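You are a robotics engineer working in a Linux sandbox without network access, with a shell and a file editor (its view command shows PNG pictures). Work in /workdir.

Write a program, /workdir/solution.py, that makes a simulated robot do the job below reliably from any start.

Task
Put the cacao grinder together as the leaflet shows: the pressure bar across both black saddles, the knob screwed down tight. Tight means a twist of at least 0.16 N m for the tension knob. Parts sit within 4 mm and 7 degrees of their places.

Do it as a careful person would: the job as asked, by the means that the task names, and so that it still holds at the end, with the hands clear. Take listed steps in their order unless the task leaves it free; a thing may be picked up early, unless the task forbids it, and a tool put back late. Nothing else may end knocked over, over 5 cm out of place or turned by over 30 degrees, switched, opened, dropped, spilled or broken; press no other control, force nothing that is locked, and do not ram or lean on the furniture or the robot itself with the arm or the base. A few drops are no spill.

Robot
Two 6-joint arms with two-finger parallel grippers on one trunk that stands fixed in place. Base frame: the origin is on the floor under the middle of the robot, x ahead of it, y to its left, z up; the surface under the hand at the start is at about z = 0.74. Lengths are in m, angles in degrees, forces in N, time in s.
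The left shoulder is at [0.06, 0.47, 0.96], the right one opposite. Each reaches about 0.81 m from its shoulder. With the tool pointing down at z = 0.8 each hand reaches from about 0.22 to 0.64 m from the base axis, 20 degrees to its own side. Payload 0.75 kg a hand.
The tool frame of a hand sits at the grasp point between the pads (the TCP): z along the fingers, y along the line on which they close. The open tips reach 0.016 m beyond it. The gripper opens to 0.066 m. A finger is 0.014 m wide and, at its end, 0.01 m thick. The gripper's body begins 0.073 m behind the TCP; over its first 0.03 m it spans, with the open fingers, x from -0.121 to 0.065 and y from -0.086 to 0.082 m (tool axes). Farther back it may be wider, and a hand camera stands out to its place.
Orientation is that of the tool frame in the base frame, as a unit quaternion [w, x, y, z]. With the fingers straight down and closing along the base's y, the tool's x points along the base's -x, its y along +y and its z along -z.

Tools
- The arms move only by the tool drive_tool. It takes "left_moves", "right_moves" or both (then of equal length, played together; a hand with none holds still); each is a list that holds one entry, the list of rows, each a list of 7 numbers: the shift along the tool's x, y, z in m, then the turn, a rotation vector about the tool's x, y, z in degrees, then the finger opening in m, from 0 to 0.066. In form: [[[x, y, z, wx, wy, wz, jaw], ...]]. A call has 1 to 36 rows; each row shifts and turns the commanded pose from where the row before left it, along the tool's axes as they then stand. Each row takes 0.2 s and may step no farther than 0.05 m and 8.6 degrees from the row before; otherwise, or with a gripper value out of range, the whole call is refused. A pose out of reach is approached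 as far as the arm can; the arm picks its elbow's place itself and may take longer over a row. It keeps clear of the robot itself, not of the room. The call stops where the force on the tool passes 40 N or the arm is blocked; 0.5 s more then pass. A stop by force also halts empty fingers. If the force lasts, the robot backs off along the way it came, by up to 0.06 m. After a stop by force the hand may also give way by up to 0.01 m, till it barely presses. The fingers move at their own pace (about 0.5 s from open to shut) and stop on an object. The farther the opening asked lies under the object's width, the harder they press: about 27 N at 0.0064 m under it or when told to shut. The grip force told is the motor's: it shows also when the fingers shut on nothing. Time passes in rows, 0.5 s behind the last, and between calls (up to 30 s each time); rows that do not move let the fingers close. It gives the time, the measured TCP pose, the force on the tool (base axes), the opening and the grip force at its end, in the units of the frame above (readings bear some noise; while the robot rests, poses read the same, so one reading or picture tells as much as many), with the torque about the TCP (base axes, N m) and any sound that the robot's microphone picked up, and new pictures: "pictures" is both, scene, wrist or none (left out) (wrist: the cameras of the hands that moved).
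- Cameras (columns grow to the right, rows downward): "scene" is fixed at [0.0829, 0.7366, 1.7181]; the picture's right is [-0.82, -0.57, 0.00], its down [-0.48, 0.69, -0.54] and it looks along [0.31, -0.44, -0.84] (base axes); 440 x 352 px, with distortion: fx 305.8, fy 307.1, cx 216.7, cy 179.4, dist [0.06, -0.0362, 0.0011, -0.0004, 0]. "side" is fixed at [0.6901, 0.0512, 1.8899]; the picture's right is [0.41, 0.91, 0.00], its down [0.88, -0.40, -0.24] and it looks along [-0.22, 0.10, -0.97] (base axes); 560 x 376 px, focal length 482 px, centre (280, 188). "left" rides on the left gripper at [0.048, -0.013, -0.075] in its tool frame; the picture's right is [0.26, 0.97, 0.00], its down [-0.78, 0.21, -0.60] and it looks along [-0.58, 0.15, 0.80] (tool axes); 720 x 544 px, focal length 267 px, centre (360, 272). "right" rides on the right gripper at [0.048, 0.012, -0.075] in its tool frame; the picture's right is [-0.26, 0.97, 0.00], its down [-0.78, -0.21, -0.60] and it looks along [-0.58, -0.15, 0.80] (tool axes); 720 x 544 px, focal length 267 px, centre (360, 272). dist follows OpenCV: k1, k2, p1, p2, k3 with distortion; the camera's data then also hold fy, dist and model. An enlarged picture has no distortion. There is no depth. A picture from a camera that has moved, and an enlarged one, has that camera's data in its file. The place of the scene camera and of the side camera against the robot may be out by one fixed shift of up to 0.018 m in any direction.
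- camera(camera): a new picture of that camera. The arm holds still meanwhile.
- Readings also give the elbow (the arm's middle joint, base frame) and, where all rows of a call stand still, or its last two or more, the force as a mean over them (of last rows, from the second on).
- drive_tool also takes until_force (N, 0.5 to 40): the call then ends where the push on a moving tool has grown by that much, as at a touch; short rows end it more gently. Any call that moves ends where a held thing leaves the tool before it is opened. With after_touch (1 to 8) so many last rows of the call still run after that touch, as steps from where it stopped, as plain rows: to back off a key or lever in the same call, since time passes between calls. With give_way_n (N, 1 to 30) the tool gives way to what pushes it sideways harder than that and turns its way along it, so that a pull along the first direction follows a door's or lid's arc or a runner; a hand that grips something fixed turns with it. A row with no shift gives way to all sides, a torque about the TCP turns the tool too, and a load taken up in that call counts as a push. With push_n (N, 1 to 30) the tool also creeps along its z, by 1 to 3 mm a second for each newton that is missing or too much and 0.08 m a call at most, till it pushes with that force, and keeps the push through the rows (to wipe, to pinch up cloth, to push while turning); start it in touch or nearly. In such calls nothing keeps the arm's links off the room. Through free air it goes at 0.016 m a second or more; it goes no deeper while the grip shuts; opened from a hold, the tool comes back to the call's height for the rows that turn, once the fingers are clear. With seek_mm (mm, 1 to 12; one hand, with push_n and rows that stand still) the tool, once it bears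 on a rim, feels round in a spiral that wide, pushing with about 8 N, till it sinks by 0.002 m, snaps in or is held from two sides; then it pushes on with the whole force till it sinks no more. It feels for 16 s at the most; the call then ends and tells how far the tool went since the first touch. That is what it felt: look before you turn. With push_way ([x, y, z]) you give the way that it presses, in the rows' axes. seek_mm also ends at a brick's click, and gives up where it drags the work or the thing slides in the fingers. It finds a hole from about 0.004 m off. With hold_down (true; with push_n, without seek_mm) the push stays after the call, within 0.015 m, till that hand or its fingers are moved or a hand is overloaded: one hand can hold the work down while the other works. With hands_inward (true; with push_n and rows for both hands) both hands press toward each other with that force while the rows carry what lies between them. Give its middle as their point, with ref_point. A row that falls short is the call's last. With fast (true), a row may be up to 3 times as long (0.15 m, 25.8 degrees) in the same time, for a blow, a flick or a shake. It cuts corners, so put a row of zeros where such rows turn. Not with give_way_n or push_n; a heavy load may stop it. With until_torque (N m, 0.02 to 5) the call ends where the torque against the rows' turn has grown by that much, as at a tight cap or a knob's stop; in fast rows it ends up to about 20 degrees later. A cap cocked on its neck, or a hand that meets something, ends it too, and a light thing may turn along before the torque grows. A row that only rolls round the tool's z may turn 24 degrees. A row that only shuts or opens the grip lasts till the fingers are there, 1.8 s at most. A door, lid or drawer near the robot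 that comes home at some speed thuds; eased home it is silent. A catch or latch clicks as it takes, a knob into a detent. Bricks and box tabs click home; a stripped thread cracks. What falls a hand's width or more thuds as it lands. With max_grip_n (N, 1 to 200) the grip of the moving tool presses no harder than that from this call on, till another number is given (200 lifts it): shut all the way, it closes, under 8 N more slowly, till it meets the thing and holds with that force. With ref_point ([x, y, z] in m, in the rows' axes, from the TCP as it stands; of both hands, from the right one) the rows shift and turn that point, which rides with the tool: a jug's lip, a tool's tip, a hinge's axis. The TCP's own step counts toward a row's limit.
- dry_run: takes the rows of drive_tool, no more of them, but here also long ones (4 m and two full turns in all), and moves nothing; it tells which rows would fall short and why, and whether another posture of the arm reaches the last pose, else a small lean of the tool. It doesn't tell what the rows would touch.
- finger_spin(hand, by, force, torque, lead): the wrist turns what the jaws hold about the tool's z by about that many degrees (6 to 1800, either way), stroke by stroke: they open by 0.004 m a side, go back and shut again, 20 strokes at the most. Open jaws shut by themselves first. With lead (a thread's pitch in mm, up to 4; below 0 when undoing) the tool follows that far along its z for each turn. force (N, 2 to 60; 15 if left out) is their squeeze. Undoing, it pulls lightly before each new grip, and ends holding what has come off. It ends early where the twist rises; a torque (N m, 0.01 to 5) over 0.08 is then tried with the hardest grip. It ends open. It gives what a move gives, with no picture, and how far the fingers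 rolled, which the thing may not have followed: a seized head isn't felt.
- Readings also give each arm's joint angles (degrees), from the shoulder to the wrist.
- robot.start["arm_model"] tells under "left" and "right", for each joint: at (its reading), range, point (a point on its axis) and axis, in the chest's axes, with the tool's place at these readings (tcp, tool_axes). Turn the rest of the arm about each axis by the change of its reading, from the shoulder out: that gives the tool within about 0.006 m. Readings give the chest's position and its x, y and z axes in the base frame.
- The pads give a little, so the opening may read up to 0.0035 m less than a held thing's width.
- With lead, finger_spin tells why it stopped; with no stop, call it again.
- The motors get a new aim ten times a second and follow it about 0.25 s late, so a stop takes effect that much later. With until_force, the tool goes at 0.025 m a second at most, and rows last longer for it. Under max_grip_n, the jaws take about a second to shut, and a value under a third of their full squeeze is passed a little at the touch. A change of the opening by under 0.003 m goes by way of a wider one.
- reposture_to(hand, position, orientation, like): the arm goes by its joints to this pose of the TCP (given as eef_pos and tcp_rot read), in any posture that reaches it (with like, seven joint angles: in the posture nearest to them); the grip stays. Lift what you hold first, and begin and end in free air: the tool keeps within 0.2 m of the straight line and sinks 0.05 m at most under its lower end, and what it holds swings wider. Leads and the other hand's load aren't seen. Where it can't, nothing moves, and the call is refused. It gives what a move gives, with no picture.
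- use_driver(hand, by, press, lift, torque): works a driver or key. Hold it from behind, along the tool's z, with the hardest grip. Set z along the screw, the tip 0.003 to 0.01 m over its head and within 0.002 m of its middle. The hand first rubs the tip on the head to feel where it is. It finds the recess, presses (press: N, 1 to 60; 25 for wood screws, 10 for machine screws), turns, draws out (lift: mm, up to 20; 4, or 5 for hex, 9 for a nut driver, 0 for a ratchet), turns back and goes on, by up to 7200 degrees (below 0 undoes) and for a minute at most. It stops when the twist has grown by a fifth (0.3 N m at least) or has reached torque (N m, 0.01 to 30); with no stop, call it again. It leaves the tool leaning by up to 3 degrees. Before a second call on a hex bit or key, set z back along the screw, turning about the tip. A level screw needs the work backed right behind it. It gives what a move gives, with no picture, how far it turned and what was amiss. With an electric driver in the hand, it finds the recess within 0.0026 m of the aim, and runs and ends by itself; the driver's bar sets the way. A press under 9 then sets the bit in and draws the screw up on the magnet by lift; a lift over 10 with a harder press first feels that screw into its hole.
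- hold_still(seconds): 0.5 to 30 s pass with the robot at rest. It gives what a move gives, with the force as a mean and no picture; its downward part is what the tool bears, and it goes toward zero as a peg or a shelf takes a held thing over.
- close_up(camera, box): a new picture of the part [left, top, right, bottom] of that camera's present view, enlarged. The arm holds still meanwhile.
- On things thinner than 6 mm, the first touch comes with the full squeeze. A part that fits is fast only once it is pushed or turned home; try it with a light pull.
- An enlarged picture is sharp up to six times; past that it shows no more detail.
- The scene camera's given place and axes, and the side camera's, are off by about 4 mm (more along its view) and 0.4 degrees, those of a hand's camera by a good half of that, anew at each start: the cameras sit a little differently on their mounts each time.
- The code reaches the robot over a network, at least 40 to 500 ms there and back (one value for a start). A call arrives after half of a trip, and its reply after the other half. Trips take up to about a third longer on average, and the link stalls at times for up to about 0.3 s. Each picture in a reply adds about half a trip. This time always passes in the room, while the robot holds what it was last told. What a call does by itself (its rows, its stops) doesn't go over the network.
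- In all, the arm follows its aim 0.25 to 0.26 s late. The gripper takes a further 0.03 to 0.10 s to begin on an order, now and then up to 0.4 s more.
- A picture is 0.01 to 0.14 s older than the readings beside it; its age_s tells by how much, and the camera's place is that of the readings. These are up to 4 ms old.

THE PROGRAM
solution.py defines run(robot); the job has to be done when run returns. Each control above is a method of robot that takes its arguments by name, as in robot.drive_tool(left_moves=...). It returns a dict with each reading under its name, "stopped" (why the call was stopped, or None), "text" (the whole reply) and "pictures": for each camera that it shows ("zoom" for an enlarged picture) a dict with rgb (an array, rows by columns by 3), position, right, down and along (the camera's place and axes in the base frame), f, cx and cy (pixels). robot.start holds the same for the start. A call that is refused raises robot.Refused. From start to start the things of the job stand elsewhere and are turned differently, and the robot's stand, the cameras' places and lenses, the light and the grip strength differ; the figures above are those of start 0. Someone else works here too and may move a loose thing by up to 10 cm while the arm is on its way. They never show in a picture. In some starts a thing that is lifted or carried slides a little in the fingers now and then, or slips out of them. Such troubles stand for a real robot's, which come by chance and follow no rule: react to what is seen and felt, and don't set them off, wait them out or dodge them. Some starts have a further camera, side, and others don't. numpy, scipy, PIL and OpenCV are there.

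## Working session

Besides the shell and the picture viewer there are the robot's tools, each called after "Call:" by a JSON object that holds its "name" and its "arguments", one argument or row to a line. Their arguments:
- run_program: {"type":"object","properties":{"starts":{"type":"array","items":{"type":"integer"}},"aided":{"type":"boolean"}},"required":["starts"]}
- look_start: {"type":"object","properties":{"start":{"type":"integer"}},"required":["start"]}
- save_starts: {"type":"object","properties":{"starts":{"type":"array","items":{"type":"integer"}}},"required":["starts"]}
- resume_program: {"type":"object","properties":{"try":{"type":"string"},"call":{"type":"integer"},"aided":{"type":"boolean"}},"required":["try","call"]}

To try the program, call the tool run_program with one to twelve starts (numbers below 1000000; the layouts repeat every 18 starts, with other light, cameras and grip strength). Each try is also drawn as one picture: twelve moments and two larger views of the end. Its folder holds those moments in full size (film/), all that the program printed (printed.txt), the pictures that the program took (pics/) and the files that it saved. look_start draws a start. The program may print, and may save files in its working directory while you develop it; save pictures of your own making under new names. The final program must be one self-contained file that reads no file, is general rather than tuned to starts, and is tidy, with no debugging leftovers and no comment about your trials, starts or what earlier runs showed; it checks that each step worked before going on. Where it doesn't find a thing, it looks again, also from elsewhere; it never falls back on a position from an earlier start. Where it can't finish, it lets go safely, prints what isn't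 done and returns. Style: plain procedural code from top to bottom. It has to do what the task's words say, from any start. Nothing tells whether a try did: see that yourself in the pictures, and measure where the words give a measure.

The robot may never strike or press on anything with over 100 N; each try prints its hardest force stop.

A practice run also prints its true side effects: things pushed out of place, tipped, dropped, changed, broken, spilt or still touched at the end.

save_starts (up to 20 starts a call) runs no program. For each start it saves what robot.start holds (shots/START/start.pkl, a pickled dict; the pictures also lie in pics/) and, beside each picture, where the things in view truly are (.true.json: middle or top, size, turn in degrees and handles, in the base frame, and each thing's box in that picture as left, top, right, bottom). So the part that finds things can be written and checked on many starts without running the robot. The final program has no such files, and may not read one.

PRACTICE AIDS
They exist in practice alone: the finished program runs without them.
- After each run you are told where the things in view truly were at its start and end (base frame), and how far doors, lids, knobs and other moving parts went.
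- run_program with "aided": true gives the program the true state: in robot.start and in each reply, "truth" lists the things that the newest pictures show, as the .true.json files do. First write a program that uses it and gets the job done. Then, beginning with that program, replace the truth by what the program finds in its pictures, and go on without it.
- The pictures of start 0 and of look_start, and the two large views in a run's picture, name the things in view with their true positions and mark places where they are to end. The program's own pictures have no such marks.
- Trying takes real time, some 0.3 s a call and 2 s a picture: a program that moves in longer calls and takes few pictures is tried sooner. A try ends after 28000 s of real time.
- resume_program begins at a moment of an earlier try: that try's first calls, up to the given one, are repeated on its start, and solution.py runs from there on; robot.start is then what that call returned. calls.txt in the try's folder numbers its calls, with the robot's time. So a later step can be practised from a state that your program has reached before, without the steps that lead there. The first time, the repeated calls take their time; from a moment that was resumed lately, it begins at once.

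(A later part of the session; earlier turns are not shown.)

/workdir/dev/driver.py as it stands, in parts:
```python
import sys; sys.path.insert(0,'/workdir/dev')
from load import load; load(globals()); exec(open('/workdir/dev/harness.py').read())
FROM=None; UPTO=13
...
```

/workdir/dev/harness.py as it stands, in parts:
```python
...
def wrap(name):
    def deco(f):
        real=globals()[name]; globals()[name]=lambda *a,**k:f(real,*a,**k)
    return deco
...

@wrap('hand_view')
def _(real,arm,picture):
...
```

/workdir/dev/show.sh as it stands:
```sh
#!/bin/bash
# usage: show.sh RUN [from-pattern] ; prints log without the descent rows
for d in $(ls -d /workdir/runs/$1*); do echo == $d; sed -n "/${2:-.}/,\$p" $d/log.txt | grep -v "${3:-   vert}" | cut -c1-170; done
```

```bash
cd /workdir; dev/show.sh 029 . "\]   \|\]  pick\|\]  over"; grep -c "PICTURE MOVED" runs/029*/log.txt; grep "PICTURE MOVED" runs/029*/log.txt | head
```

```text
== /workdir/runs/029_start12
[77 126] SURVEY
[77 126] FOUND ['leaf [827 302] 0.00', 'hold [555 -57] 0.69', 'scra [ 572 -165] 0.73', 'seat [401 115] 0.79', 'scra [306  46] 0.81', 'knob [426 -67] 0.81', 'runn [331 470
[83 166] INSPECT [331. 470. 754.] ['runner'] -> [('runner', array([332., 471., 780.]), np.float64(0.45))]
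[89 178] INSPECT [329. 714. 754.] ['spring'] -> [('spring', array([329., 715., 764.]), np.float64(0.51))]
[95 191] INSPECT [407. 697. 754.] ['runner'] -> [('runner', array([409., 697., 780.]), np.float64(0.43))]
[95 191] CHECKPOINT 95 {'step': -1}
[95 191] CHECKPOINT 95 {'step': 0}
[95 191] PLAN drum left 4.0 final tilt 45 45 w 32 from [606. 546. 790.] to [519. 304. 868.] cpu 61
[134 282] DONE drum  seated [513, 305, 864, 0, -90.0]
[134 282] CHECKPOINT 134 {'step': 1}
[134 282] PLAN ring left 1.6 final tilt 15 15 w 32 from [366. 299. 758.] to [519. 304. 888.] cpu 64
[164 346] DONE ring  seated [513, 306, 882, 0, -135.0]
[164 346] CHECKPOINT 164 {'step': 2}
[164 346] PLAN cradle left 0.8 final tilt 15 15 w 46 from [549. 105. 784.] to [519. 304. 875.] cpu 67
[196 408] DONE cradle  seated [512, 306, 874, 0, 89.0]
[196 408] CHECKPOINT 196 {'step': 3}
[196 408] PLAN runner left 0.5 final tilt -6 0 w 52 from [332. 471. 780.] to [517. 254. 865.] cpu 70
[220 463] DONE runner  seated [512, 254, 866, 8, 90.0]
[220 463] CHECKPOINT 220 {'step': 4}
[220 463] PLAN runner left 0.5 final tilt -6 0 w 52 from [409. 697. 780.] to [519. 356. 867.] cpu 72
[247 518] DONE runner  seated [513, 356, 866, 8, 90.0]
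[247 518] CHECKPOINT 247 {'step': 5}
[247 518] PLAN saddle left 0.4 final tilt 0 0 w 16 from [350. 191. 773.] to [519. 253. 890.] cpu 74
[269 567] DONE saddle  seated [513, 254, 889, 4, -91.0]
[269 567] CHECKPOINT 269 {'step': 6}
[269 567] PLAN saddle left 0.7 final tilt 0 0 w 16 from [418.  32. 773.] to [520. 355. 890.] cpu 76
[293 616] DONE saddle  seated [512, 356, 889, 1, 89.0]
[293 616] CHECKPOINT 293 {'step': 7}
[293 616] PLAN scraper left 4.6 final tilt 41 -45 w 42 from [306.  46. 759.] to [582. 303. 881.] cpu 79
[322 680] DONE scraper  seated [575, 306, 881, 0, 0.0]
[322 680] CHECKPOINT 322 {'step': 8}
[322 680] PLAN scraper right 9.3 relay tilt 26 26 w 42 from [ 572. -165.  745.] to [462.  30. 759.] cpu 83
[344 738] DONE scraper   [456, 34, 759, 85, -89.0]
[344 738] PLAN scraper left 3.0 final tilt -41 45 w 42 from [463.  32. 759.] to [457. 305. 882.] cpu 85
[370 798] DONE scraper  seated [450, 306, 881, 0, -1.0]
[370 798] CHECKPOINT 370 {'step': 9}
[370 798] PLAN bar left 2.1 final tilt 0 0 w 22 from [357.  38. 759.] to [519. 304. 914.] cpu 87
[395 853] DONE bar  seated [512, 305, 913, 0, -91.0]
[395 853] CHECKPOINT 395 {'step': 10}
[395 853] PLAN seat left 2.8 final tilt 0 0 w 26 from [401. 115. 758.] to [519. 304. 922.] cpu 90
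[420 903] DONE seat  seated [512, 305, 922, 1, -32.0]
[420 903] CHECKPOINT 420 {'step': 11}
[420 903] PLAN spring left 1.8 final tilt 0 0 w 18 from [329. 715. 764.] to [519. 304. 936.] cpu 91
[445 958] DONE spring  seated [511, 306, 936, 1, 96.0]
[445 958] CHECKPOINT 445 {'step': 12}
[445 958] PLAN seat left 2.1 final tilt 0 0 w 26 from [400. 491. 758.] to [519. 304. 951.] cpu 94
[469 1009] DONE seat  seated [512, 305, 950, 1, -148.0]
[469 1009] CHECKPOINT 469 {'step': 13}
[469 1009] END cpu 96 rss 535
== /workdir/runs/029_start2
[77 87] SURVEY
[77 87] FOUND ['leaf [819 238] 0.00', 'hold [ 567 -146] 0.65', 'seat [406 378] 0.79', 'scra [ 471 -108] 0.76', 'seat [390 245] 0.82', 'runn [325 418] 0.41', 'scra [ 445 -
[83 124] INSPECT [375. 608. 754.] ['runner'] -> [('runner', array([376., 607., 780.]), np.float64(0.44))]
[89 131] INSPECT [450. 482. 754.] ['spring'] -> [('spring', array([450., 482., 764.]), np.float64(0.62))]
[89 131] CHECKPOINT 89 {'step': -1}
[89 131] CHECKPOINT 89 {'step': 0}
[89 131] PLAN drum left 2.5 final tilt 45 45 w 32 from [585. 450. 790.] to [522. 214. 868.] cpu 44
[114 187] STOPPED drive_tool stopped in row 2 (left hand): it sank and bears again, or is held from two sides; the commanded pose is now the measured one
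[119 194] DONE drum  seated [516, 214, 864, 0, 31.0]
[119 194] CHECKPOINT 119 {'step': 1}
[119 194] PLAN ring left 0.7 final tilt 0 0 w 32 from [420. 427. 758.] to [522. 214. 888.] cpu 46
[147 238] DONE ring  seated [516, 214, 882, 0, 151.0]
[147 238] CHECKPOINT 147 {'step': 2}
[147 238] PLAN cradle left 2.9 final tilt 45 45 w 46 from [557.  -1. 784.] to [523. 213. 875.] cpu 49
[175 289] STOPPED drive_tool stopped in row 2 (left hand): it sank and bears again, or is held from two sides; the commanded pose is now the measured one
[180 295] DONE cradle  seated [516, 214, 874, 0, -90.0]
[180 295] CHECKPOINT 180 {'step': 3}
[180 295] PLAN runner left 0.4 final tilt -6 0 w 52 from [376. 607. 780.] to [522. 163. 866.] cpu 52
[205 340] DONE runner  seated [515, 164, 866, 8, -90.0]
[205 340] CHECKPOINT 205 {'step': 4}
[205 340] PLAN runner left 0.4 final tilt -6 0 w 52 from [325. 418. 780.] to [522. 265. 866.] cpu 54
[229 382] DONE runner  seated [516, 266, 866, 7, 91.0]
[229 382] CHECKPOINT 229 {'step': 5}
[229 382] PLAN saddle left 0.4 final tilt -10 7 w 16 from [307.  27. 766.] to [521. 164. 889.] cpu 59
[254 426] DONE saddle  seated [517, 164, 889, 5, -90.0]
[254 426] CHECKPOINT 254 {'step': 6}
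[254 426] PLAN saddle right 7.3 relay tilt 27 45 w 16 from [ 637. -211.  766.] to [322. 149. 773.] cpu 63
[272 467] DONE saddle   [316, 147, 773, 0, -90.0]
[272 467] PLAN saddle left 0.4 final tilt 0 0 w 16 from [321. 145. 773.] to [523. 265. 890.] cpu 64
[298 512] DONE saddle  seated [515, 265, 889, 5, -90.0]
[298 512] CHECKPOINT 298 {'step': 7}
[298 512] PLAN scraper right 8.8 relay tilt 11 11 w 42 from [ 471. -108.  759.] to [487. -61. 759.] cpu 70
[319 557] DONE scraper   [482, -59, 759, 85, -120.0]
[319 557] PLAN scraper left 3.0 final tilt 41 -45 w 42 from [488. -61. 759.] to [586. 214. 881.] cpu 73
[349 613] DONE scraper  seated [578, 215, 881, 0, 0.0]
[349 613] CHECKPOINT 349 {'step': 8}
[349 613] PLAN scraper right 8.4 relay tilt 3 3 w 42 from [ 445. -190.  759.] to [472. -61. 759.] cpu 77
[367 647] DONE scraper   [468, -58, 759, 85, -120.0]
[367 647] PLAN scraper left 3.2 final tilt 41 -45 w 42 from [473. -60. 759.] to [460. 215. 881.] cpu 78
[395 699] DONE scraper  seated [453, 216, 881, 0, 0.0]
[395 699] CHECKPOINT 395 {'step': 9}
[395 699] PLAN bar left 3.0 final tilt 15 15 w 22 from [366. -75. 759.] to [522. 214. 914.] cpu 81
[424 745] DONE bar  seated [516, 215, 913, 1, -92.0]
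[424 745] CHECKPOINT 424 {'step': 10}
[424 745] PLAN seat left 2.8 final tilt 0 0 w 26 from [406. 378. 758.] to [523. 214. 923.] cpu 84
[452 795] DONE seat  seated [516, 214, 922, 1, 148.0]
[452 795] CHECKPOINT 452 {'step': 11}
[452 795] PLAN spring left 1.8 final tilt 0 0 w 18 from [450. 482. 764.] to [522. 214. 937.] cpu 86
[479 842] DONE spring  seated [516, 213, 936, 1, 151.0]
[479 842] CHECKPOINT 479 {'step': 12}
[479 842] PLAN seat left 4.4 final tilt 38 37 w 26 from [390. 245. 758.] to [522. 215. 951.] cpu 88
[505 883] DONE seat  seated [515, 214, 950, 1, 61.0]
[505 883] CHECKPOINT 505 {'step': 13}
[505 883] END cpu 90 rss 514
runs/029_start12/log.txt:104
runs/029_start2/log.txt:105
runs/029_start12/log.txt:[13 16]   PICTURE MOVED 0.44 0.1
runs/029_start12/log.txt:[14 16]   PICTURE MOVED 0.57 0.09
runs/029_start12/log.txt:[16 25]   PICTURE MOVED 2.37 0.14
runs/029_start12/log.txt:[17 25]   PICTURE MOVED 2.37 0.12
runs/029_start12/log.txt:[18 25]   PICTURE MOVED 2.39 0.1
runs/029_start12/log.txt:[21 37]   PICTURE MOVED 2.28 0.15
runs/029_start12/log.txt:[22 37]   PICTURE MOVED 2.28 0.15
runs/029_start12/log.txt:[23 37]   PICTURE MOVED 2.37 0.16
runs/029_start12/log.txt:[25 44]   PICTURE MOVED 0.48 0.1
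runs/029_start12/log.txt:[26 44]   PICTURE MOVED 0.57 0.1
```

```bash
cd /workdir; for r in 029_start12 029_start2; do grep "PICTURE MOVED" runs/$r/log.txt | awk '{printf "%s:%s/%s ", $1,$5,$6}' | tr -d '['; echo; echo; done; sed -n 1,30p runs/029_start12/calls.txt
```

```text
13:0.44/0.1 14:0.57/0.09 16:2.37/0.14 17:2.37/0.12 18:2.39/0.1 21:2.28/0.15 22:2.28/0.15 23:2.37/0.16 25:0.48/0.1 26:0.57/0.1 27:0.66/0.09 29:0.4/0.08 30:0.48/0.07 31:0.52/0.07 33:0.76/0.13 34:0.84/0.13 35:0.97/0.13 39:0.47/0.07 41:0.41/0.13 42:0.43/0.15 43:0.5/0.16 45:2.05/0.08 46:2.13/0.11 47:2.24/0.14 50:0.69/0.05 51:0.76/0.08 52:0.85/0.11 55:0.44/0.05 56:0.64/0.02 66:0.6/0.1 67:0.89/0.08 68:1.23/0.06 70:0.86/0.08 71:0.75/0.09 72:0.67/0.09 74:1.14/0.12 75:1.2/0.12 76:1.33/0.12 79:1.77/0.12 80:1.77/0.12 82:1.37/0.21 83:1.43/0.21 85:2.31/0.17 86:2.09/0.23 88:1.99/0.12 89:1.83/0.13 91:2.32/0.14 92:2.43/0.14 94:2.14/0.11 95:2.26/0.12 97:2.21/0.06 107:1.04/0.15 108:1.08/0.12 134:0.75/0.07 137:2.31/0.06 146:2.13/0.11 147:1.98/0.12 164:1.85/0.14 166:2.5/0.18 176:2.41/0.15 177:2.34/0.12 196:2.43/0.2 198:1.93/0.21 205:1.72/0.13 206:1.79/0.12 220:1.78/0.06 222:0.95/0.09 232:1.68/0.12 233:1.71/0.1 247:1.56/0.13 249:2.28/0.12 257:1.61/0.13 258:1.56/0.12 269:1.84/0.14 271:2.06/0.16 282:1.69/0.09 283:1.72/0.08 293:1.74/0.08 296:1.53/0.15 306:1.95/0.03 307:2.06/0.06 322:1.64/0.08 325:0.89/0.11 337:1.01/0.17 344:1.12/0.13 347:1.01/0.15 355:1.27/0.15 356:1.29/0.16 370:1.41/0.1 372:1.51/0.07 381:1.65/0.13 382:1.53/0.15 395:2.07/0.05 407:0.73/0.12 408:0.64/0.13 420:0.65/0.09 422:1.32/0.12 434:0.91/0.12 435:0.82/0.12 445:0.96/0.06 447:1.58/0.2 457:2.44/0.13 458:2.51/0.1 469:2.45/0.12 

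4:0.58/0.11 5:0.62/0.11 6:0.62/0.1 16:2.47/0.12 17:2.56/0.12 18:2.58/0.12 21:2.6/0.12 22:2.6/0.12 23:2.73/0.12 26:0.41/0.07 27:0.58/0.08 33:1.13/0.13 34:1.13/0.13 35:1.19/0.13 38:0.41/0.04 39:0.41/0.04 41:0.79/0.05 42:0.79/0.06 43:0.88/0.06 45:2.26/0.16 46:2.26/0.16 47:2.21/0.15 58:0.6/0.2 59:0.6/0.21 60:0.6/0.21 62:0.73/0.16 63:0.73/0.16 64:0.65/0.17 67:0.37/0.15 68:0.39/0.16 70:0.82/0.16 71:0.82/0.16 72:0.82/0.16 74:0.68/0.1 75:0.73/0.11 76:0.81/0.11 79:2.26/0.18 80:2.26/0.18 82:1.57/0.1 83:1.67/0.1 85:1.99/0.17 86:1.99/0.17 88:1.54/0.14 89:1.54/0.14 91:2.3/0.12 97:1.7/0.15 98:1.7/0.16 119:1.49/0.11 121:2.16/0.15 129:1.47/0.07 130:1.47/0.07 147:1.51/0.15 150:2.65/0.08 162:2.69/0.16 163:2.73/0.16 180:2.26/0.13 182:0.7/0.09 191:2.07/0.13 192:2.07/0.14 205:1.57/0.15 207:2.64/0.13 217:1.72/0.16 218:1.77/0.13 229:1.63/0.16 231:0.45/0.1 240:2.17/0.09 241:2.17/0.09 254:1.97/0.11 257:0.38/0.19 266:0.91/0.21 272:0.46/0.17 275:1.89/0.17 285:1.85/0.11 286:1.86/0.1 298:2.02/0.13 301:0.38/0.19 313:0.58/0.18 319:0.59/0.22 322:2.59/0.17 334:1.55/0.12 335:1.55/0.12 349:1.54/0.07 352:0.56/0.14 361:0.52/0.23 367:0.55/0.21 370:2.56/0.16 381:1.44/0.14 382:1.4/0.13 395:1.85/0.19 397:1.57/0.1 408:1.93/0.17 409:2.01/0.18 424:1.95/0.15 427:2.61/0.19 437:1.95/0.08 438:1.95/0.08 452:1.99/0.09 454:2.13/0.15 465:2.03/0.16 466:2.05/0.17 479:2.21/0.13 481:2.56/0.03 493:1.94/0.09 494:1.94/0.09 505:2.23/0.11 

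1 2.0 s reposture_to
2 4.4 s reposture_to
3 6.4 s drive_tool
4 7.0 s close_up
5 7.8 s close_up
6 8.5 s close_up
7 11.3 s drive_tool
8 11.9 s close_up
9 12.6 s close_up
10 13.5 s close_up
11 16.4 s drive_tool
12 17.0 s close_up
13 17.8 s close_up
14 18.6 s close_up
15 24.7 s drive_tool
16 25.2 s close_up
17 26.0 s close_up
18 26.8 s close_up
19 35.2 s drive_tool
20 36.9 s drive_tool
21 37.5 s close_up
22 38.2 s close_up
23 39.0 s close_up
24 43.9 s drive_tool
25 44.5 s close_up
26 45.2 s close_up
27 46.1 s close_up
28 49.0 s drive_tool
29 49.6 s close_up
30 50.4 s close_up
```

View /workdir/runs/029_start12/film.png

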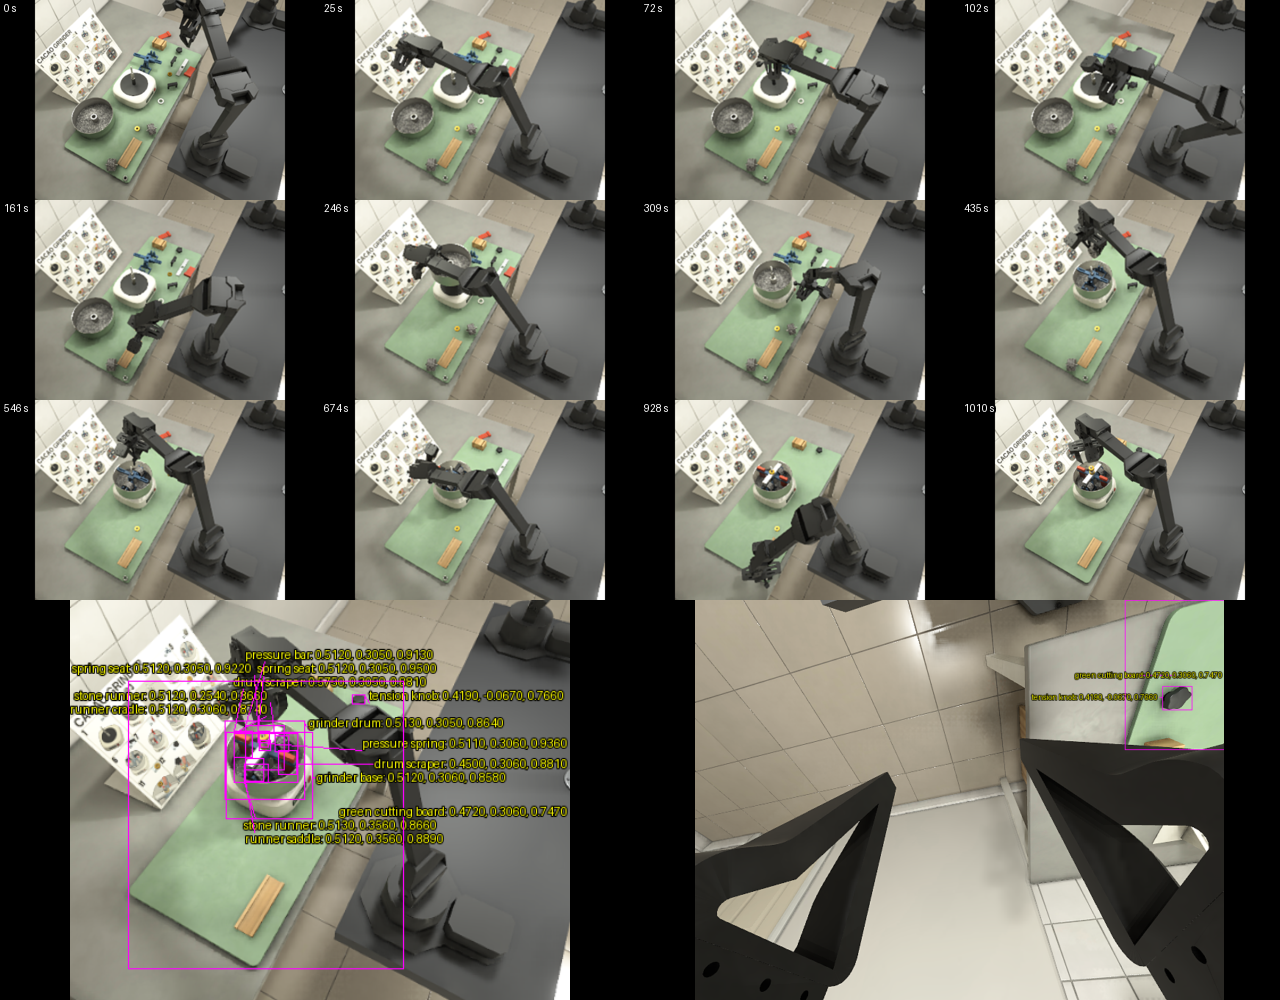

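```bash
cd /workdir; python - <<'E'
s=open('dev/harness.py').read(); i=s.index("@wrap('hand_view')"); open('dev/harness.py','w').write(s[:i])
E
cat src/p7_plan.py
```

```text
# ---------------------------------------------------------------- room for the hand
# The room is a stack of height maps with 1 mm cells, in which everything is grown by each of the clearances.

MAP_CORNER, MAP_SIZE = np.array([0.08, -0.62]), np.array([840, 1680])
CLEARANCES = (20, 12, 8, 5, 3, 2, 1, 0)
CRAMP = dict(zip(CLEARANCES, (0, 0.05, 0.2, 0.6, 1.6, 3.5, 8, np.inf)))
SPARE = 9 * MM


def cells(points):
    return ((points[..., :2] - MAP_CORNER) / MM).astype(np.int32).clip(0, MAP_SIZE - 1)


def top_view(thing):
    """The map's cells around the thing, and its height in each, in tenths of a mm."""
    if "top" not in thing or thing["top"][0] is not thing["pose"]:
        rims = carry(thing["pose"], thing["shape"]["edges"][:, :3])
        low, high = cells(rims.min(0)), cells(rims.max(0)) + 1
        eye = middle(thing) + 200 * UP
        spots = (np.stack(np.mgrid[low[0]:high[0], low[1]:high[1]], -1) + 0.5) * MM + MAP_CORNER
        rays = np.dstack([spots, 0 * spots[..., 0]]).reshape(-1, 3) - eye
        depth = [first_hit(thing["shape"], thing["pose"], eye, part) for part in np.array_split(rays, len(rays) // 4000 + 1)]
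        heights = eye[2] * (1 - np.concatenate(depth).clip(0, 1)).reshape(spots.shape[:2])
        np.maximum.at(heights, tuple((cells(rims) - low).T), rims[:, 2])
        thing["top"] = thing["pose"], np.s_[low[0]:high[0], low[1]:high[1]], np.uint16(heights * 1e4)
    return thing["top"][1:]


def make_room(things, without=()):
    """The room among the things. The robot's stand and what lies well beyond the board count as taken."""
    board = named(things, "board")[0]
    corners = board["shape"]["corners"] - 2 * MM * np.sign(board["shape"]["corners"])
    outline = cv2.convexHull(cells(carry(board["pose"], corners))[:, ::-1].copy())
    surface = cv2.fillConvexPoly(np.full(MAP_SIZE, TABLE * 1e4, np.uint16), outline, BOARD_TOP * 1e4)
    tops = np.zeros(MAP_SIZE, np.uint16)
    for thing in things:
        if thing is not board and not any(thing is other for other in without):
            area, heights = top_view(thing)
            tops[area] = np.maximum(tops[area], heights)
    tops[:cells(np.array([0.2, 0]))[0]] = 8350
    tops[:, outline[..., 0].max() + 190:] = tops[outline[..., 1].max() + 170:] = 20000
    room = []
    for clearance, less in zip(CLEARANCES[-2::-1], CLEARANCES[::-1]):
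        kernel = cv2.getStructuringElement(cv2.MORPH_ELLIPSE * (clearance != 2), (2 * (clearance - less) + 1,) * 2)
        tops, surface = cv2.dilate(tops, kernel), cv2.dilate(surface, kernel) if clearance <= 5 else surface
        room.insert(0, np.maximum(tops + 7 * clearance, surface + 12).ravel())
    return room


def clearance(room, points):
    """The clearance in mm of each set of points."""
    result = np.full(len(points), CLEARANCES[0])
    owner, where = np.repeat(np.arange(len(points)), points.shape[1]), cells(points).reshape(-1, 2)
    where, height = where[:, 0] * MAP_SIZE[1] + where[:, 1], points[..., 2].ravel() * 1e4
    for level, less in zip(room, CLEARANCES[1:]):
        hit = np.flatnonzero(height < level[where])
        owner, where, height = owner[hit], where[hit], height[hit]
        result[owner] = less
    return result


def skin(solids, spacing):
    """Points spread over the edges and faces of the solids."""
    points = []
    for solid in solids:
        rims = solid["edges"][:, :3]
        grid = np.meshgrid(*[np.linspace(a, b, int((b - a) / spacing) + 2) for a, b in zip(rims.min(0), rims.max(0))])
        grid = np.stack(grid, -1).reshape(-1, 3)
        points += [solid["corners"], rims, grid[np.abs(depth_inside(solid, grid) - 0.3 * spacing) < 0.31 * spacing]]
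    points = np.vstack(points)
    return np.float32(points[np.unique(np.round(points / spacing), axis=0, return_index=True)[1]])


def hand_skin():
    """Points on the shut hand, and by what share of the opening each moves along y."""
    grown = [hull((solid["corners"] + 4 * MM * np.sign(solid["corners"] - solid["corners"].mean(0))) / MM) for solid in HAND_BODY]
    palm = skin(grown[:2], 6 * MM)
    palm = palm[(palm[:, 2] > -0.072) & (np.abs(palm[:, 1]) < 0.04)]
    parts = [(palm, 0), (skin(grown[:4], 14 * MM), 0), (skin(grown[4:], 24 * MM), 0)]
    for side in (1, -1):
        fine, coarse = skin(finger(side, 0)[:1], 3 * MM), skin(finger(side, 0), 8 * MM)
        parts += [(points, side / 2) for points in (fine[fine[:, 2] > 0], coarse[coarse[:, 2] <= 0], finger(side, 0)[0]["corners"])]
    return np.float32(np.vstack([points for points, _ in parts])), np.concatenate([[share] * len(points) for points, share in parts])


HAND_POINTS, HAND_SHARES = hand_skin()


@functools.cache
def hand_points(opening, shut=None):
    """Points on the hand at this opening (mm), and on the fingertips at a second one."""
    sets = [HAND_POINTS + np.outer(HAND_SHARES, [0, width * MM, 0]) for width in (opening, shut or opening)]
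    return np.float32(np.vstack([sets[0], sets[1][HAND_POINTS[:, 2] > (0 if shut else 1)]]))


@functools.cache
def part_points(name):
    """Points on the part with its holes filled."""
    return skin([{**solid, "hole": None} for solid in SHAPES[name]["solids"]], max(4 * MM, SHAPES[name]["reach"] / 14))


def clearance_at(room, poses, points):
    poses = np.float32(poses)
    return np.concatenate([clearance(room, points @ part[:, :3, :3].transpose(0, 2, 1) + part[:, None, :3, 3])
                           for part in np.array_split(poses, len(poses) * len(points) // 200000 + 1)])


def forearm_clearance(room, arm, poses, q):
    """The clearance under the forearm, for tool poses and their joint angles."""
    heading, rise = np.radians(-arm["side"] * q[:, 0]), np.arctan2(UPPER_ARM[2], UPPER_ARM[0]) - np.radians(q[:, 1])
    out = np.stack([np.cos(heading), np.sin(heading), 0 * heading], 1)
    elbow = SHOULDER * [1, arm["side"], 1] + norm(UPPER_ARM) * (out * np.cos(rise)[:, None] + np.outer(np.sin(rise), UP))
    line = np.linspace(elbow, poses[:, :3, 3] - HAND * poses[:, :3, 2], 12, axis=1)
    across = np.cross(out, UP)[:, None]
    return clearance(room, np.hstack([line - 0.042 * UP + k * across for k in (-0.026, 0, 0.026)]))


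# ---------------------------------------------------------------- choosing grips
# A grip is the tool's pose in the part's frame. It is listed by its point of contact, the direction in which the
# fingers close, the part's width there, the least reach of the tips beyond the contact and a cost. Grips that cost
# MAKESHIFT or more only serve to fetch a part from an awkward place.

X, Y, Z = np.eye(3)
MAKESHIFT = 4
GRIPS = {
    "base": [((0, 0, 85), Y, 17.6, 9, 0)],
    "drum": [((0, 0, 43), Y, 31.5, 5, 0)],
    "ring": [((0, 0, 4), Y, 32, 1, 0), ((0, 0, 6), Y, 32, 1, 4)],
    "cradle": [((0, 0, 52), X, 45.5, 2.5, 0), ((16, 0, 52), Y, 25.8, 2.5, 1.5), ((0, 26, 53), X, 15.8, 2.5, 3)],
    "runner": [((0, 0, 0), Y, 52, 2.5, 0), ((0, 0, 8), Y, 52, 2.5, 2), ((17, 0, 0), Z, 32.6, 2.5, 1.5)],
    "saddle": [((0, 0, 32), Y, 15.8, 1, 0), ((14, 0, 32), Y, 15.8, 1, 1), ((0, 0, 32), X, 53.2, 1, 0.7),
               ((0, 0, 12), X, 53.2, 1, 4), ((0, 0, 32.2), Z, 11.5, 1, 4)],
    "scraper": [((0, 0, 70), X, 42, 1, 0), ((0, 0, 70), Y, 13.6, 2.5, 0)]
               + [((0, 0, 70), rot(*skew) @ X, width, 1, 4 + (width - 42) / 4) for sign in (1, -1)
                  for skew, width in (((0, 20 * sign, 0), 45), ((0, 0, 17 * sign), 44), ((0, 0, 34 * sign), 46))]
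               + [((0, 0, z), rot(y=skew) @ X, width, 1, 4 + abs(skew) / 20) for z in (20, 44)
                  for skew, width in ((0, 36.4), (20, 45), (-20, 45), (36, 57), (-36, 57))],
    "bar": [((0, 0, 5), Y, 22, 1, 0), ((22, 0, 5), Y, 22, 1, 0.6), ((50, 0, 5), Y, 22, 1, 4), ((22, 0, 5), Z, 10, 2.5, 4)],
    "seat": [((0, 0, 4), Y, 26, 1, 0), ((0, 0, 6), Y, 26, 1, 4)],
    "spring": [((0, 0, 10), Y, 18.4, 1, 0)],
    "knob": [((0, 0, 19), X, 37, 2.5, 0)],
}
# Where on the pad the contact lies: how far from its middle, how far from its tip, and at what cost.
TOUCHES = ((0, 9, 0), (0, 5, 0.15), (0, 2.5, 0.5), (0, 1, 1.2), (3.3, 1, 1.8), (-3.3, 1, 1.8))
PAD = np.array([3.4, 0, 16.4]) * MM
RELAY_COST = 5.0
MASSES = {"drum": 0.93, "runner": 0.19, "cradle": 0.1}
LET_GO_ABOVE = {"drum": [4 * MM], "ring": [6 * MM], "runner": [0, 8 * MM]}  # where the shaft's tip would meet the palm
# The tilts in which a part may be let go on the board, each with a cost and its period about the vertical.
LAY_DOWN = {
    "runner": [((0, 90, 0), 0, 180)], "cradle": [((0, 0, 0), 0, 180)], "bar": [((0, 0, 0), 0, 180), ((35, 0, 0), 4, 360)],
    "ring": [((0, 0, 0), 0, 1), ((30, 0, 0), 4, 360)], "seat": [((0, 0, 0), 0, 1), ((35, 0, 0), 4, 360)],
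    "spring": [((0, 0, 0), 0, 1), ((15, 0, 0), 4, 360)], "knob": [((0, 0, 0), 0, 72), ((180, 0, 0), 0, 72)],
    "saddle": [((0, 0, 0), 0, 180), ((90, 0, 0), 0, 360), ((0, 90, 0), 1, 360), ((70, 0, 0), 4, 360)],
    "scraper": [((85.6, 0, 0), 0, 360), ((0, 87.5, 0), 1, 360), ((85.6, 0, 0), 4, 360), ((70, 0, 0), 5, 360)],
}


@functools.cache
def symmetries(name):
    period = {"cradle": 180, "saddle": 180, "scraper": 180, "bar": 180, "knob": 72}.get(name, 15)
    turns = [turn(z=yaw) for yaw in range(0, 360, period)]
    flip = nudge(np.r_[0, 0, 0, np.pi, 0, 0], SHAPES[name]["middle"])
    return np.array(turns + [T @ flip for T in turns if name in ("ring", "runner", "bar", "seat", "spring")])


@functools.cache
def grips_of(name):
    """The grips in which the hand touches the part only with its pads; those of a family are turned alike."""
    found, shape = {}, SHAPES[name]
    angles = np.arange(0, 360, 15 if name == "drum" else 7.5)
    for (point, axis, width, least, cost), sign, angle in itertools.product(GRIPS[name], (1, -1), angles):
        family = hash((*axis.round(2) * sign, angle // 15))
        R = swing(Y, axis) @ rot(y=angle) @ rot(z=90 - 90 * sign)
        for aside, depth, extra in (touch for touch in TOUCHES if touch[1] >= least):
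            grip = frame(R, np.array(point) * MM - R @ (PAD + np.array([aside, 0, -depth]) * MM))
            key = min(map(tuple, (np.round(symmetries(name) @ grip, 4) + 0.0).reshape(-1, 16).tolist()))
            if key not in found:
                points = carry(grip, hand_points(width + 2.4))
                points = points[norm(points - shape["middle"], axis=1) < shape["reach"] + MM]
                clear = all((depth_inside(solid, points) < -0.9 * MM).all() for solid in shape["solids"])
                found[key] = clear and (grip, width * MM, cost + extra, family, cost >= MAKESHIFT)
    return dict(zip(("pose", "width", "cost", "family", "makeshift"), map(np.array, zip(*filter(None, found.values())))))


def strain(q):
    """A cost for joint angles near their limits; infinite beyond them."""
    margin = np.minimum(q - LOWEST, HIGHEST - q)
    return np.where(within_limits(q), (np.maximum(1 - np.nan_to_num(margin) / 12, 0) ** 2).sum(-1) * 3, np.inf)


def hold_costs(arms, room, name, grips, poses, lift):
    """For each pose of the part, each arm and each grip: the cost of holding it there and this much higher.

    Also gives which of the part's symmetries has that cost."""
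    turned, widths = symmetries(name)[:, None] @ grips["pose"], grips["width"]
    best, which = np.full((len(poses), len(arms), len(widths)), np.inf), np.zeros((len(poses), len(arms), len(widths)), int)
    for index, pose in enumerate(poses):
        downward = pose[2, :3] @ turned[..., :3, :3]
        twins, kinds = np.nonzero((downward[..., 2] < -0.3) & (np.abs(downward[..., 1]) < 0.55))
        tools = pose @ turned[twins, kinds]
        joints = [rough_joints(arm, tools) for arm in arms]
        costs = np.array([np.maximum(strain(q), strain(rough_joints(arm, shift(z=lift) @ tools))) for arm, q in zip(arms, joints)])
        costs += np.interp(tools[:, 2, 2], (-1, -0.69, -0.3), (0, 0.7, 9)) + 8 * tools[:, 2, 1] ** 2
        for width in set(widths):
            own = np.flatnonzero((widths[kinds] == width) & np.isfinite(costs.min(0)))
            if len(own):
                points = hand_points(round((width + SPARE) / MM), round(width / MM))
                costs[:, own] += [CRAMP[free] for free in clearance_at(room, tools[own], points)]
        for k, (arm, q, cost) in enumerate(zip(arms, joints, costs)):
            own = np.flatnonzero(np.isfinite(cost))
            cost[own] += np.where(forearm_clearance(room, arm, tools[own], q[own]) < 20, np.inf, 0)
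            order = own[np.argsort(-cost[own])]
            best[index, k, kinds[order]], which[index, k, kinds[order]] = cost[order], twins[order]
    return best, which


def pick_costs(arms, things, thing):
    """For each arm and each grip: the cost of taking the thing where it lies, and the symmetry for it."""
    name, room = thing["name"], make_room(things, [thing])
    costs, twins = hold_costs(arms, room, name, grips_of(name), [thing["pose"]], lift_to_clear(room, name, thing["pose"]) + 0.02)
    return costs[0] + grips_of(name)["cost"], twins[0]


def lift_to_clear(room, name, pose):
    """How far the part must be raised from this pose to be above all that stands around it."""
    lifts = np.arange(0, 0.25, 2 * MM)
    return lifts[np.argmax(clearance_at(room, [shift(z=lift) @ pose for lift in lifts], part_points(name)) >= 3)]


def free_places(arms, room, board, name):
    """Poses, spread over the board, in which the part would stand clear of everything, and their costs."""
    shape, places, costs = SHAPES[name], [], []
    spots = np.stack(np.mgrid[-0.41:0.42:0.015, -0.17:0.18:0.015], -1).reshape(-1, 2)
    spots = carry(board["pose"], np.column_stack([spots, 0 * spots[:, 0]]))
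    around = np.float32([(r * np.cos(a), r * np.sin(a), 0.01) for r in (0.03, 0.05, 0.08) for a in np.arange(12) * np.pi / 6])
    roomy = np.mean([clearance(room, spots[:, None] + step) for step in around[:, None]], axis=0)
    far = np.max([norm(spots - SHOULDER * [1, arm["side"], 1], axis=1) for arm in arms], axis=0)
    roomy -= 40 * np.maximum(far - 0.65, 0).clip(0, 0.1)
    for tilt, cost, period in LAY_DOWN[name]:
        for yaw in range(0, period, 15 if name == "cradle" else 30):
            height, count = (BOARD_TOP, 14) if cost < MAKESHIFT else (BOARD_TOP + 4 * MM, 5)
            poses = np.repeat([resting(shape, rot(z=yaw) @ rot(*tilt), (0, 0), height)], len(spots), 0)
            outline = carry(poses[0], shape["corners"])
            outline = spots[:, None] + outline + 12 * MM * unit(outline * [1, 1, 0])
            poses[:, :2, 3] += spots[:, :2]
            free = clearance_at(room, shift(z=1.5 * MM) @ poses, part_points(name)[::3])
            good = (free >= 8) & ((surface_at(board, outline) == BOARD_TOP).mean(1) > (0.6 if name == "cradle" else 0.99))
            chosen = []
            for i in np.argsort(-free - roomy, kind="stable"):
                if good[i] and (not chosen or norm(spots[chosen] - spots[i], axis=1).min() > (0.025 if name == "cradle" else 0.05)):
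                    chosen.append(i)
            places += list(poses[chosen[:count]])
            costs += [cost] * len(chosen[:count])
    return places, np.array(costs)


def best_of_families(grips, costs, count=40):
    """The cheapest grips, one of a family."""
    order = np.argsort(costs)[:np.isfinite(costs).sum()]
    return order[np.sort(np.unique(grips["family"][order], return_index=True)[1])][:count]


def seat_costs(arms, things, thing, goals):
    """The poses in which the thing may be let go over the goals, how high each is, and the costs of holding it there."""
    name, grips, room = thing["name"], grips_of(thing["name"]), make_room(things, [thing])
    drops = np.repeat(LET_GO_ABOVE.get(name, [0]), len(goals))
    targets = [shift(z=drop) @ goal for drop, goal in zip(drops, itertools.cycle(goals))]
    costs, twins = hold_costs(arms, room, name, grips, targets, lift_to_clear(room, name, targets[0]) + 0.012)
    costs[..., grips["makeshift"]] = np.inf
    return targets, drops, costs + (drops - drops[0])[:, None, None] / (3 * MM), twins


def plan_move(arms, things, thing, later=None):
    """The best way to begin bringing the thing to its seat, directly or by way of the board.

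    Given the things as they will stand later, it is only put within easy reach for then."""
    goals = seats(thing["name"], later or things)[0]
    if thing["name"] == "drum":
        return plan_drum(arms, things, thing, goals[0])
    name, grips = thing["name"], grips_of(thing["name"])
    pick, pick_twins = pick_costs(arms, things, thing)
    targets, drops, costs, twins = seat_costs(arms, later or things, thing, goals)
    onward = np.zeros(len(drops))
    if (later or (pick + costs).min() > RELAY_COST + 2) and np.isfinite(pick.min()) and np.isfinite(costs.min()):
        used = np.unique(np.concatenate([best_of_families(grips, each) for each in (*pick, *(costs.min(0) + grips["cost"]))]))
        grips, room = {key: column[used] for key, column in grips.items()}, make_room(things + (later or []), [thing])
        places, lay = free_places(arms, room, named(things, "board")[0], name)
        more, more_twins = hold_costs(arms, room, name, grips, places, 0.03)
        pick, pick_twins, targets = pick[:, used], pick_twins[:, used], targets + places
        costs, twins = np.vstack([costs[..., used], more]), np.vstack([twins[..., used], more_twins])
        onward = np.r_[onward, np.full(len(places), np.inf)]
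        for _ in range(3):
            again = (more + (costs + onward[:, None, None]).min(0) + grips["cost"]).min((1, 2), initial=np.inf)
            onward[len(drops):] = RELAY_COST + lay + np.where(lay < MAKESHIFT, again, again.min(initial=np.inf) + RELAY_COST)
        onward[:len(drops)] = np.inf if later else 0
    total = pick + costs + onward[:, None, None]
    target, k, kind = np.unravel_index(total.argmin(), total.shape)
    return {"cost": total.min(), "arm": arms[k], "thing": thing, "grip": grips["pose"][kind], "width": grips["width"][kind],
            "from": thing["pose"] @ symmetries(name)[pick_twins[k, kind]], "final": target < len(drops),
            "to": targets[target] @ symmetries(name)[twins[target, k, kind]], "drop": drops[target] if target < len(drops) else 0}


def heavy_path(arm, start, places, hold):
    """Joint angles that take the drum, turned as at start, through the places, and its last pose; or None.

    The shoulder can't raise the drum far out. There the elbow works alone, and the slanting hand swings round the
    drum's axis to make up for the wrist's arc."""
    arm = {**arm, "load": MASSES["drum"]}
    way = np.sign(np.cross(places[0] - SHOULDER * [1, arm["side"], 1], (start @ inv(hold))[:3, 2])[2]) or 1
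    turns = np.array([frame(rot(z=way * yaw) @ start[:3, :3]) for yaw in np.arange(0, 180, 0.5)])
    path, index, shoulder = [], 0, None
    for place in places:
        joints = rough_joints(arm, frame(p=place) @ turns @ inv(hold))
        if path and overloaded(arm, path[-1]):
            index = max(index - 16, 0)
            index += np.argmax(joints[index:, 1] > shoulder - 0.05)
            if not joints[index, 1] > shoulder - 0.05:
                return None
        if not within_limits(joints[index]):
            return None
        shoulder = joints[index, 1]
        path.append(joints_for(arm, frame(p=place) @ turns[index] @ inv(hold)))
    return path, frame(p=places[-1]) @ turns[index]


def drum_places(room, start, goal):
    """The drum's way straight up from start and across, till it hangs above the goal."""
    top = goal[:3, 3] + (lift_to_clear(room, "drum", goal) + 0.012) * UP
    corner = np.r_[start[:2, 3], top[2]]
    return np.vstack([np.linspace(start[:3, 3], corner, 22), np.linspace(corner, top, 14)[1:]])


def plan_drum(arms, things, drum, goal):
    """The grip in which the drum is easiest to carry to the goal."""
    room, best, drop = make_room(things, [drum]), {"cost": np.inf, "thing": drum}, LET_GO_ABOVE["drum"][0]
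    goal = shift(z=drop) @ goal
    places = drum_places(room, drum["pose"], goal)
    places = np.vstack([places, np.linspace(places[-1], goal[:3, 3], 14)[1:]])
    grips = zip(*(grips_of("drum")[key] for key in ("pose", "width", "cost")))
    for arm, (grip, width, cost), twin in itertools.product(arms, grips, symmetries("drum")):
        start = drum["pose"] @ twin
        if 20 < np.degrees(np.arccos(-grip[2, 2])) < 50 and within_limits(rough_joints(arm, start @ grip)):
            path, end = heavy_path(arm, start, places, inv(grip)) or (None, None)
            if path:
                steps = np.abs(np.diff(path, axis=0))
                cost += strain(np.array(path)).max() + 3 * (1 + grip[2, 2]) + steps[:, 3:].sum() / 200 + steps.max() / 10
                if cost < best["cost"]:
                    cost += CRAMP[clearance_at(room, [tool_pose(arm, q) for q in path], hand_points(41)).min()]
                if cost < best["cost"]:
                    best = {"cost": cost, "arm": arm, "thing": drum, "grip": grip, "width": width, "from": start,
                            "final": True, "to": end, "drop": drop}
    return best


def seats(name, things):
    """The poses in the grinder at which a part of this kind is still missing, and the thing that they ride on."""
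    base = named(things, "base")[0]
    done = [thing for thing in things if thing.get("seated")]
    if name in ("runner", "saddle", "scraper"):
        carrier = named(done, "cradle")[0]
        spot = {"runner": shift(50.6 * MM, 0, 21.2 * MM) @ turn(y=90), "saddle": shift(50.6 * MM, 0, 25.2 * MM),
                "scraper": shift(0, 62.7 * MM, -3.2 * MM) @ turn(z=90)}[name]
        poses = [carrier["pose"] @ turn(z=yaw) @ spot for yaw in (0, 180)]
        return [T for T in poses if all(gap(T, other["pose"])[0] > 0.05 for other in named(done, name))], carrier
    height = {"drum": 74, "ring": 124, "cradle": 91, "bar": 154, "seat": 164 + 28 * len(named(done, "seat")),
              "spring": 172, "knob": 204}[name]
    return [base["pose"] @ shift(z=height * MM) @ turn(z=yaw) for yaw in range(0, 72 if name == "knob" else 1, 18)], base


STEPS = ("drum", "ring", "cradle", "runner", "runner", "saddle", "saddle", "scraper", "scraper", "bar", "seat", "spring",
         "seat", "knob")


def loose(things, *names):
    return [thing for thing in named(things, *(names or STEPS)) if not thing.get("seated")]


def foreseen(things, name):
    """The things as they will stand when the first part of this kind is due."""
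    for step in STEPS[:STEPS.index(name)]:
        for part in loose(things, step)[:1]:
            seated = {**part, "pose": seats(step, things)[0][0], "seated": True}
            things = [seated if thing is part else thing for thing in things]
    return things


def plan_fetch(arms, things):
    """The move for a part that is much easier to get at now than when it is due, or None."""
    for thing in loose(things, "ring", *STEPS[3:]):
        later = foreseen(things, thing["name"])
        then = pick_costs(arms, later, thing)[0].min()
        if then > RELAY_COST + 3 and pick_costs(arms, things, thing)[0].min() < min(then - 3, 30):
            plan = plan_move(arms, things, thing, later)
            if np.isfinite(plan["cost"]):
                return plan
    return None


def hardship(arms, things, parts):
    """How hard it is to get at these parts and to reach the runners' seats."""
    later, runner = foreseen(things, "runner"), loose(things, "runner")[0]
    costs = [seat_costs(arms, later, runner, [goal])[2].min() for goal in seats("runner", later)[0]]
    costs += [min(pick_costs(arms, each, part)[0].min() for each in (things, foreseen(things, part["name"]))) for part in parts]
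    return np.minimum(costs, 40).sum()


def plan_pull(arms, things):
    """Where to pull the base, if it bars the way to parts behind it or stands too far out; else None.

    Gives the things as they will then stand, those that are in the way, and the tool's pose on the shaft."""
    base, arm = named(things, "base")[0], arms[0]
    near = [part for part in loose(things, "ring", *STEPS[3:]) if norm(middle(part) - middle(base)) < 0.27]
    parts = [part for part in near if pick_costs(arms, things, part)[0].min() > 9]
    best, room = (hardship(arms, things, parts), None), make_room(things, [base])
    tools = (base["pose"] @ symmetries("base")[:, None] @ grips_of("base")["pose"]).reshape(-1, 4, 4)
    tools = tools[(np.abs(tools[:, 2, 2] + 0.58) < 0.14) & np.isfinite(strain(rough_joints(arm, tools)))]
    for distance, heading in itertools.product((0.045, 0.065, 0.085), range(120, 211, 15)):
        if best[0] < 10 + 100 * distance:
            break
        way = rot(z=heading) @ X * distance
        steps = np.array([frame(p=share * way) for share in (0.25, 0.5, 0.75, 1)])
        hit = [thing for thing in all_but(things, base) if any(depth_inside(base["shape"]["solids"][0], carry(
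            inv(step @ base["pose"]) @ thing["pose"], thing["shape"]["edges"][::5, :3])).max() > -5 * MM for step in steps)]
        if len(loose(hit, "ring", *STEPS[3:])) == len(hit):
            pulls = np.array([strain(rough_joints(arm, step @ tools)) + [CRAMP[free] for free in clearance_at(
                room, step @ tools, hand_points(36))] for step in (np.eye(4), shift(z=0.04), steps[-1])]).max(0)
            pulls += 4 * (tools[:, :3, 1] @ unit(way)) ** 2 + 4 * np.maximum(tools[:, 2, 2] + 0.6, 0)
            later = [{**base, "pose": steps[-1] @ base["pose"]} if thing is base else thing for thing in things]
            cost = 10 + 100 * distance + 6 * len(hit) + pulls.min()
            if cost < best[0]:
                best = min(best, (cost + hardship(arms, later, parts), (later, hit, tools[pulls.argmin()])), key=lambda pair: pair[0])
    return best[1]
```

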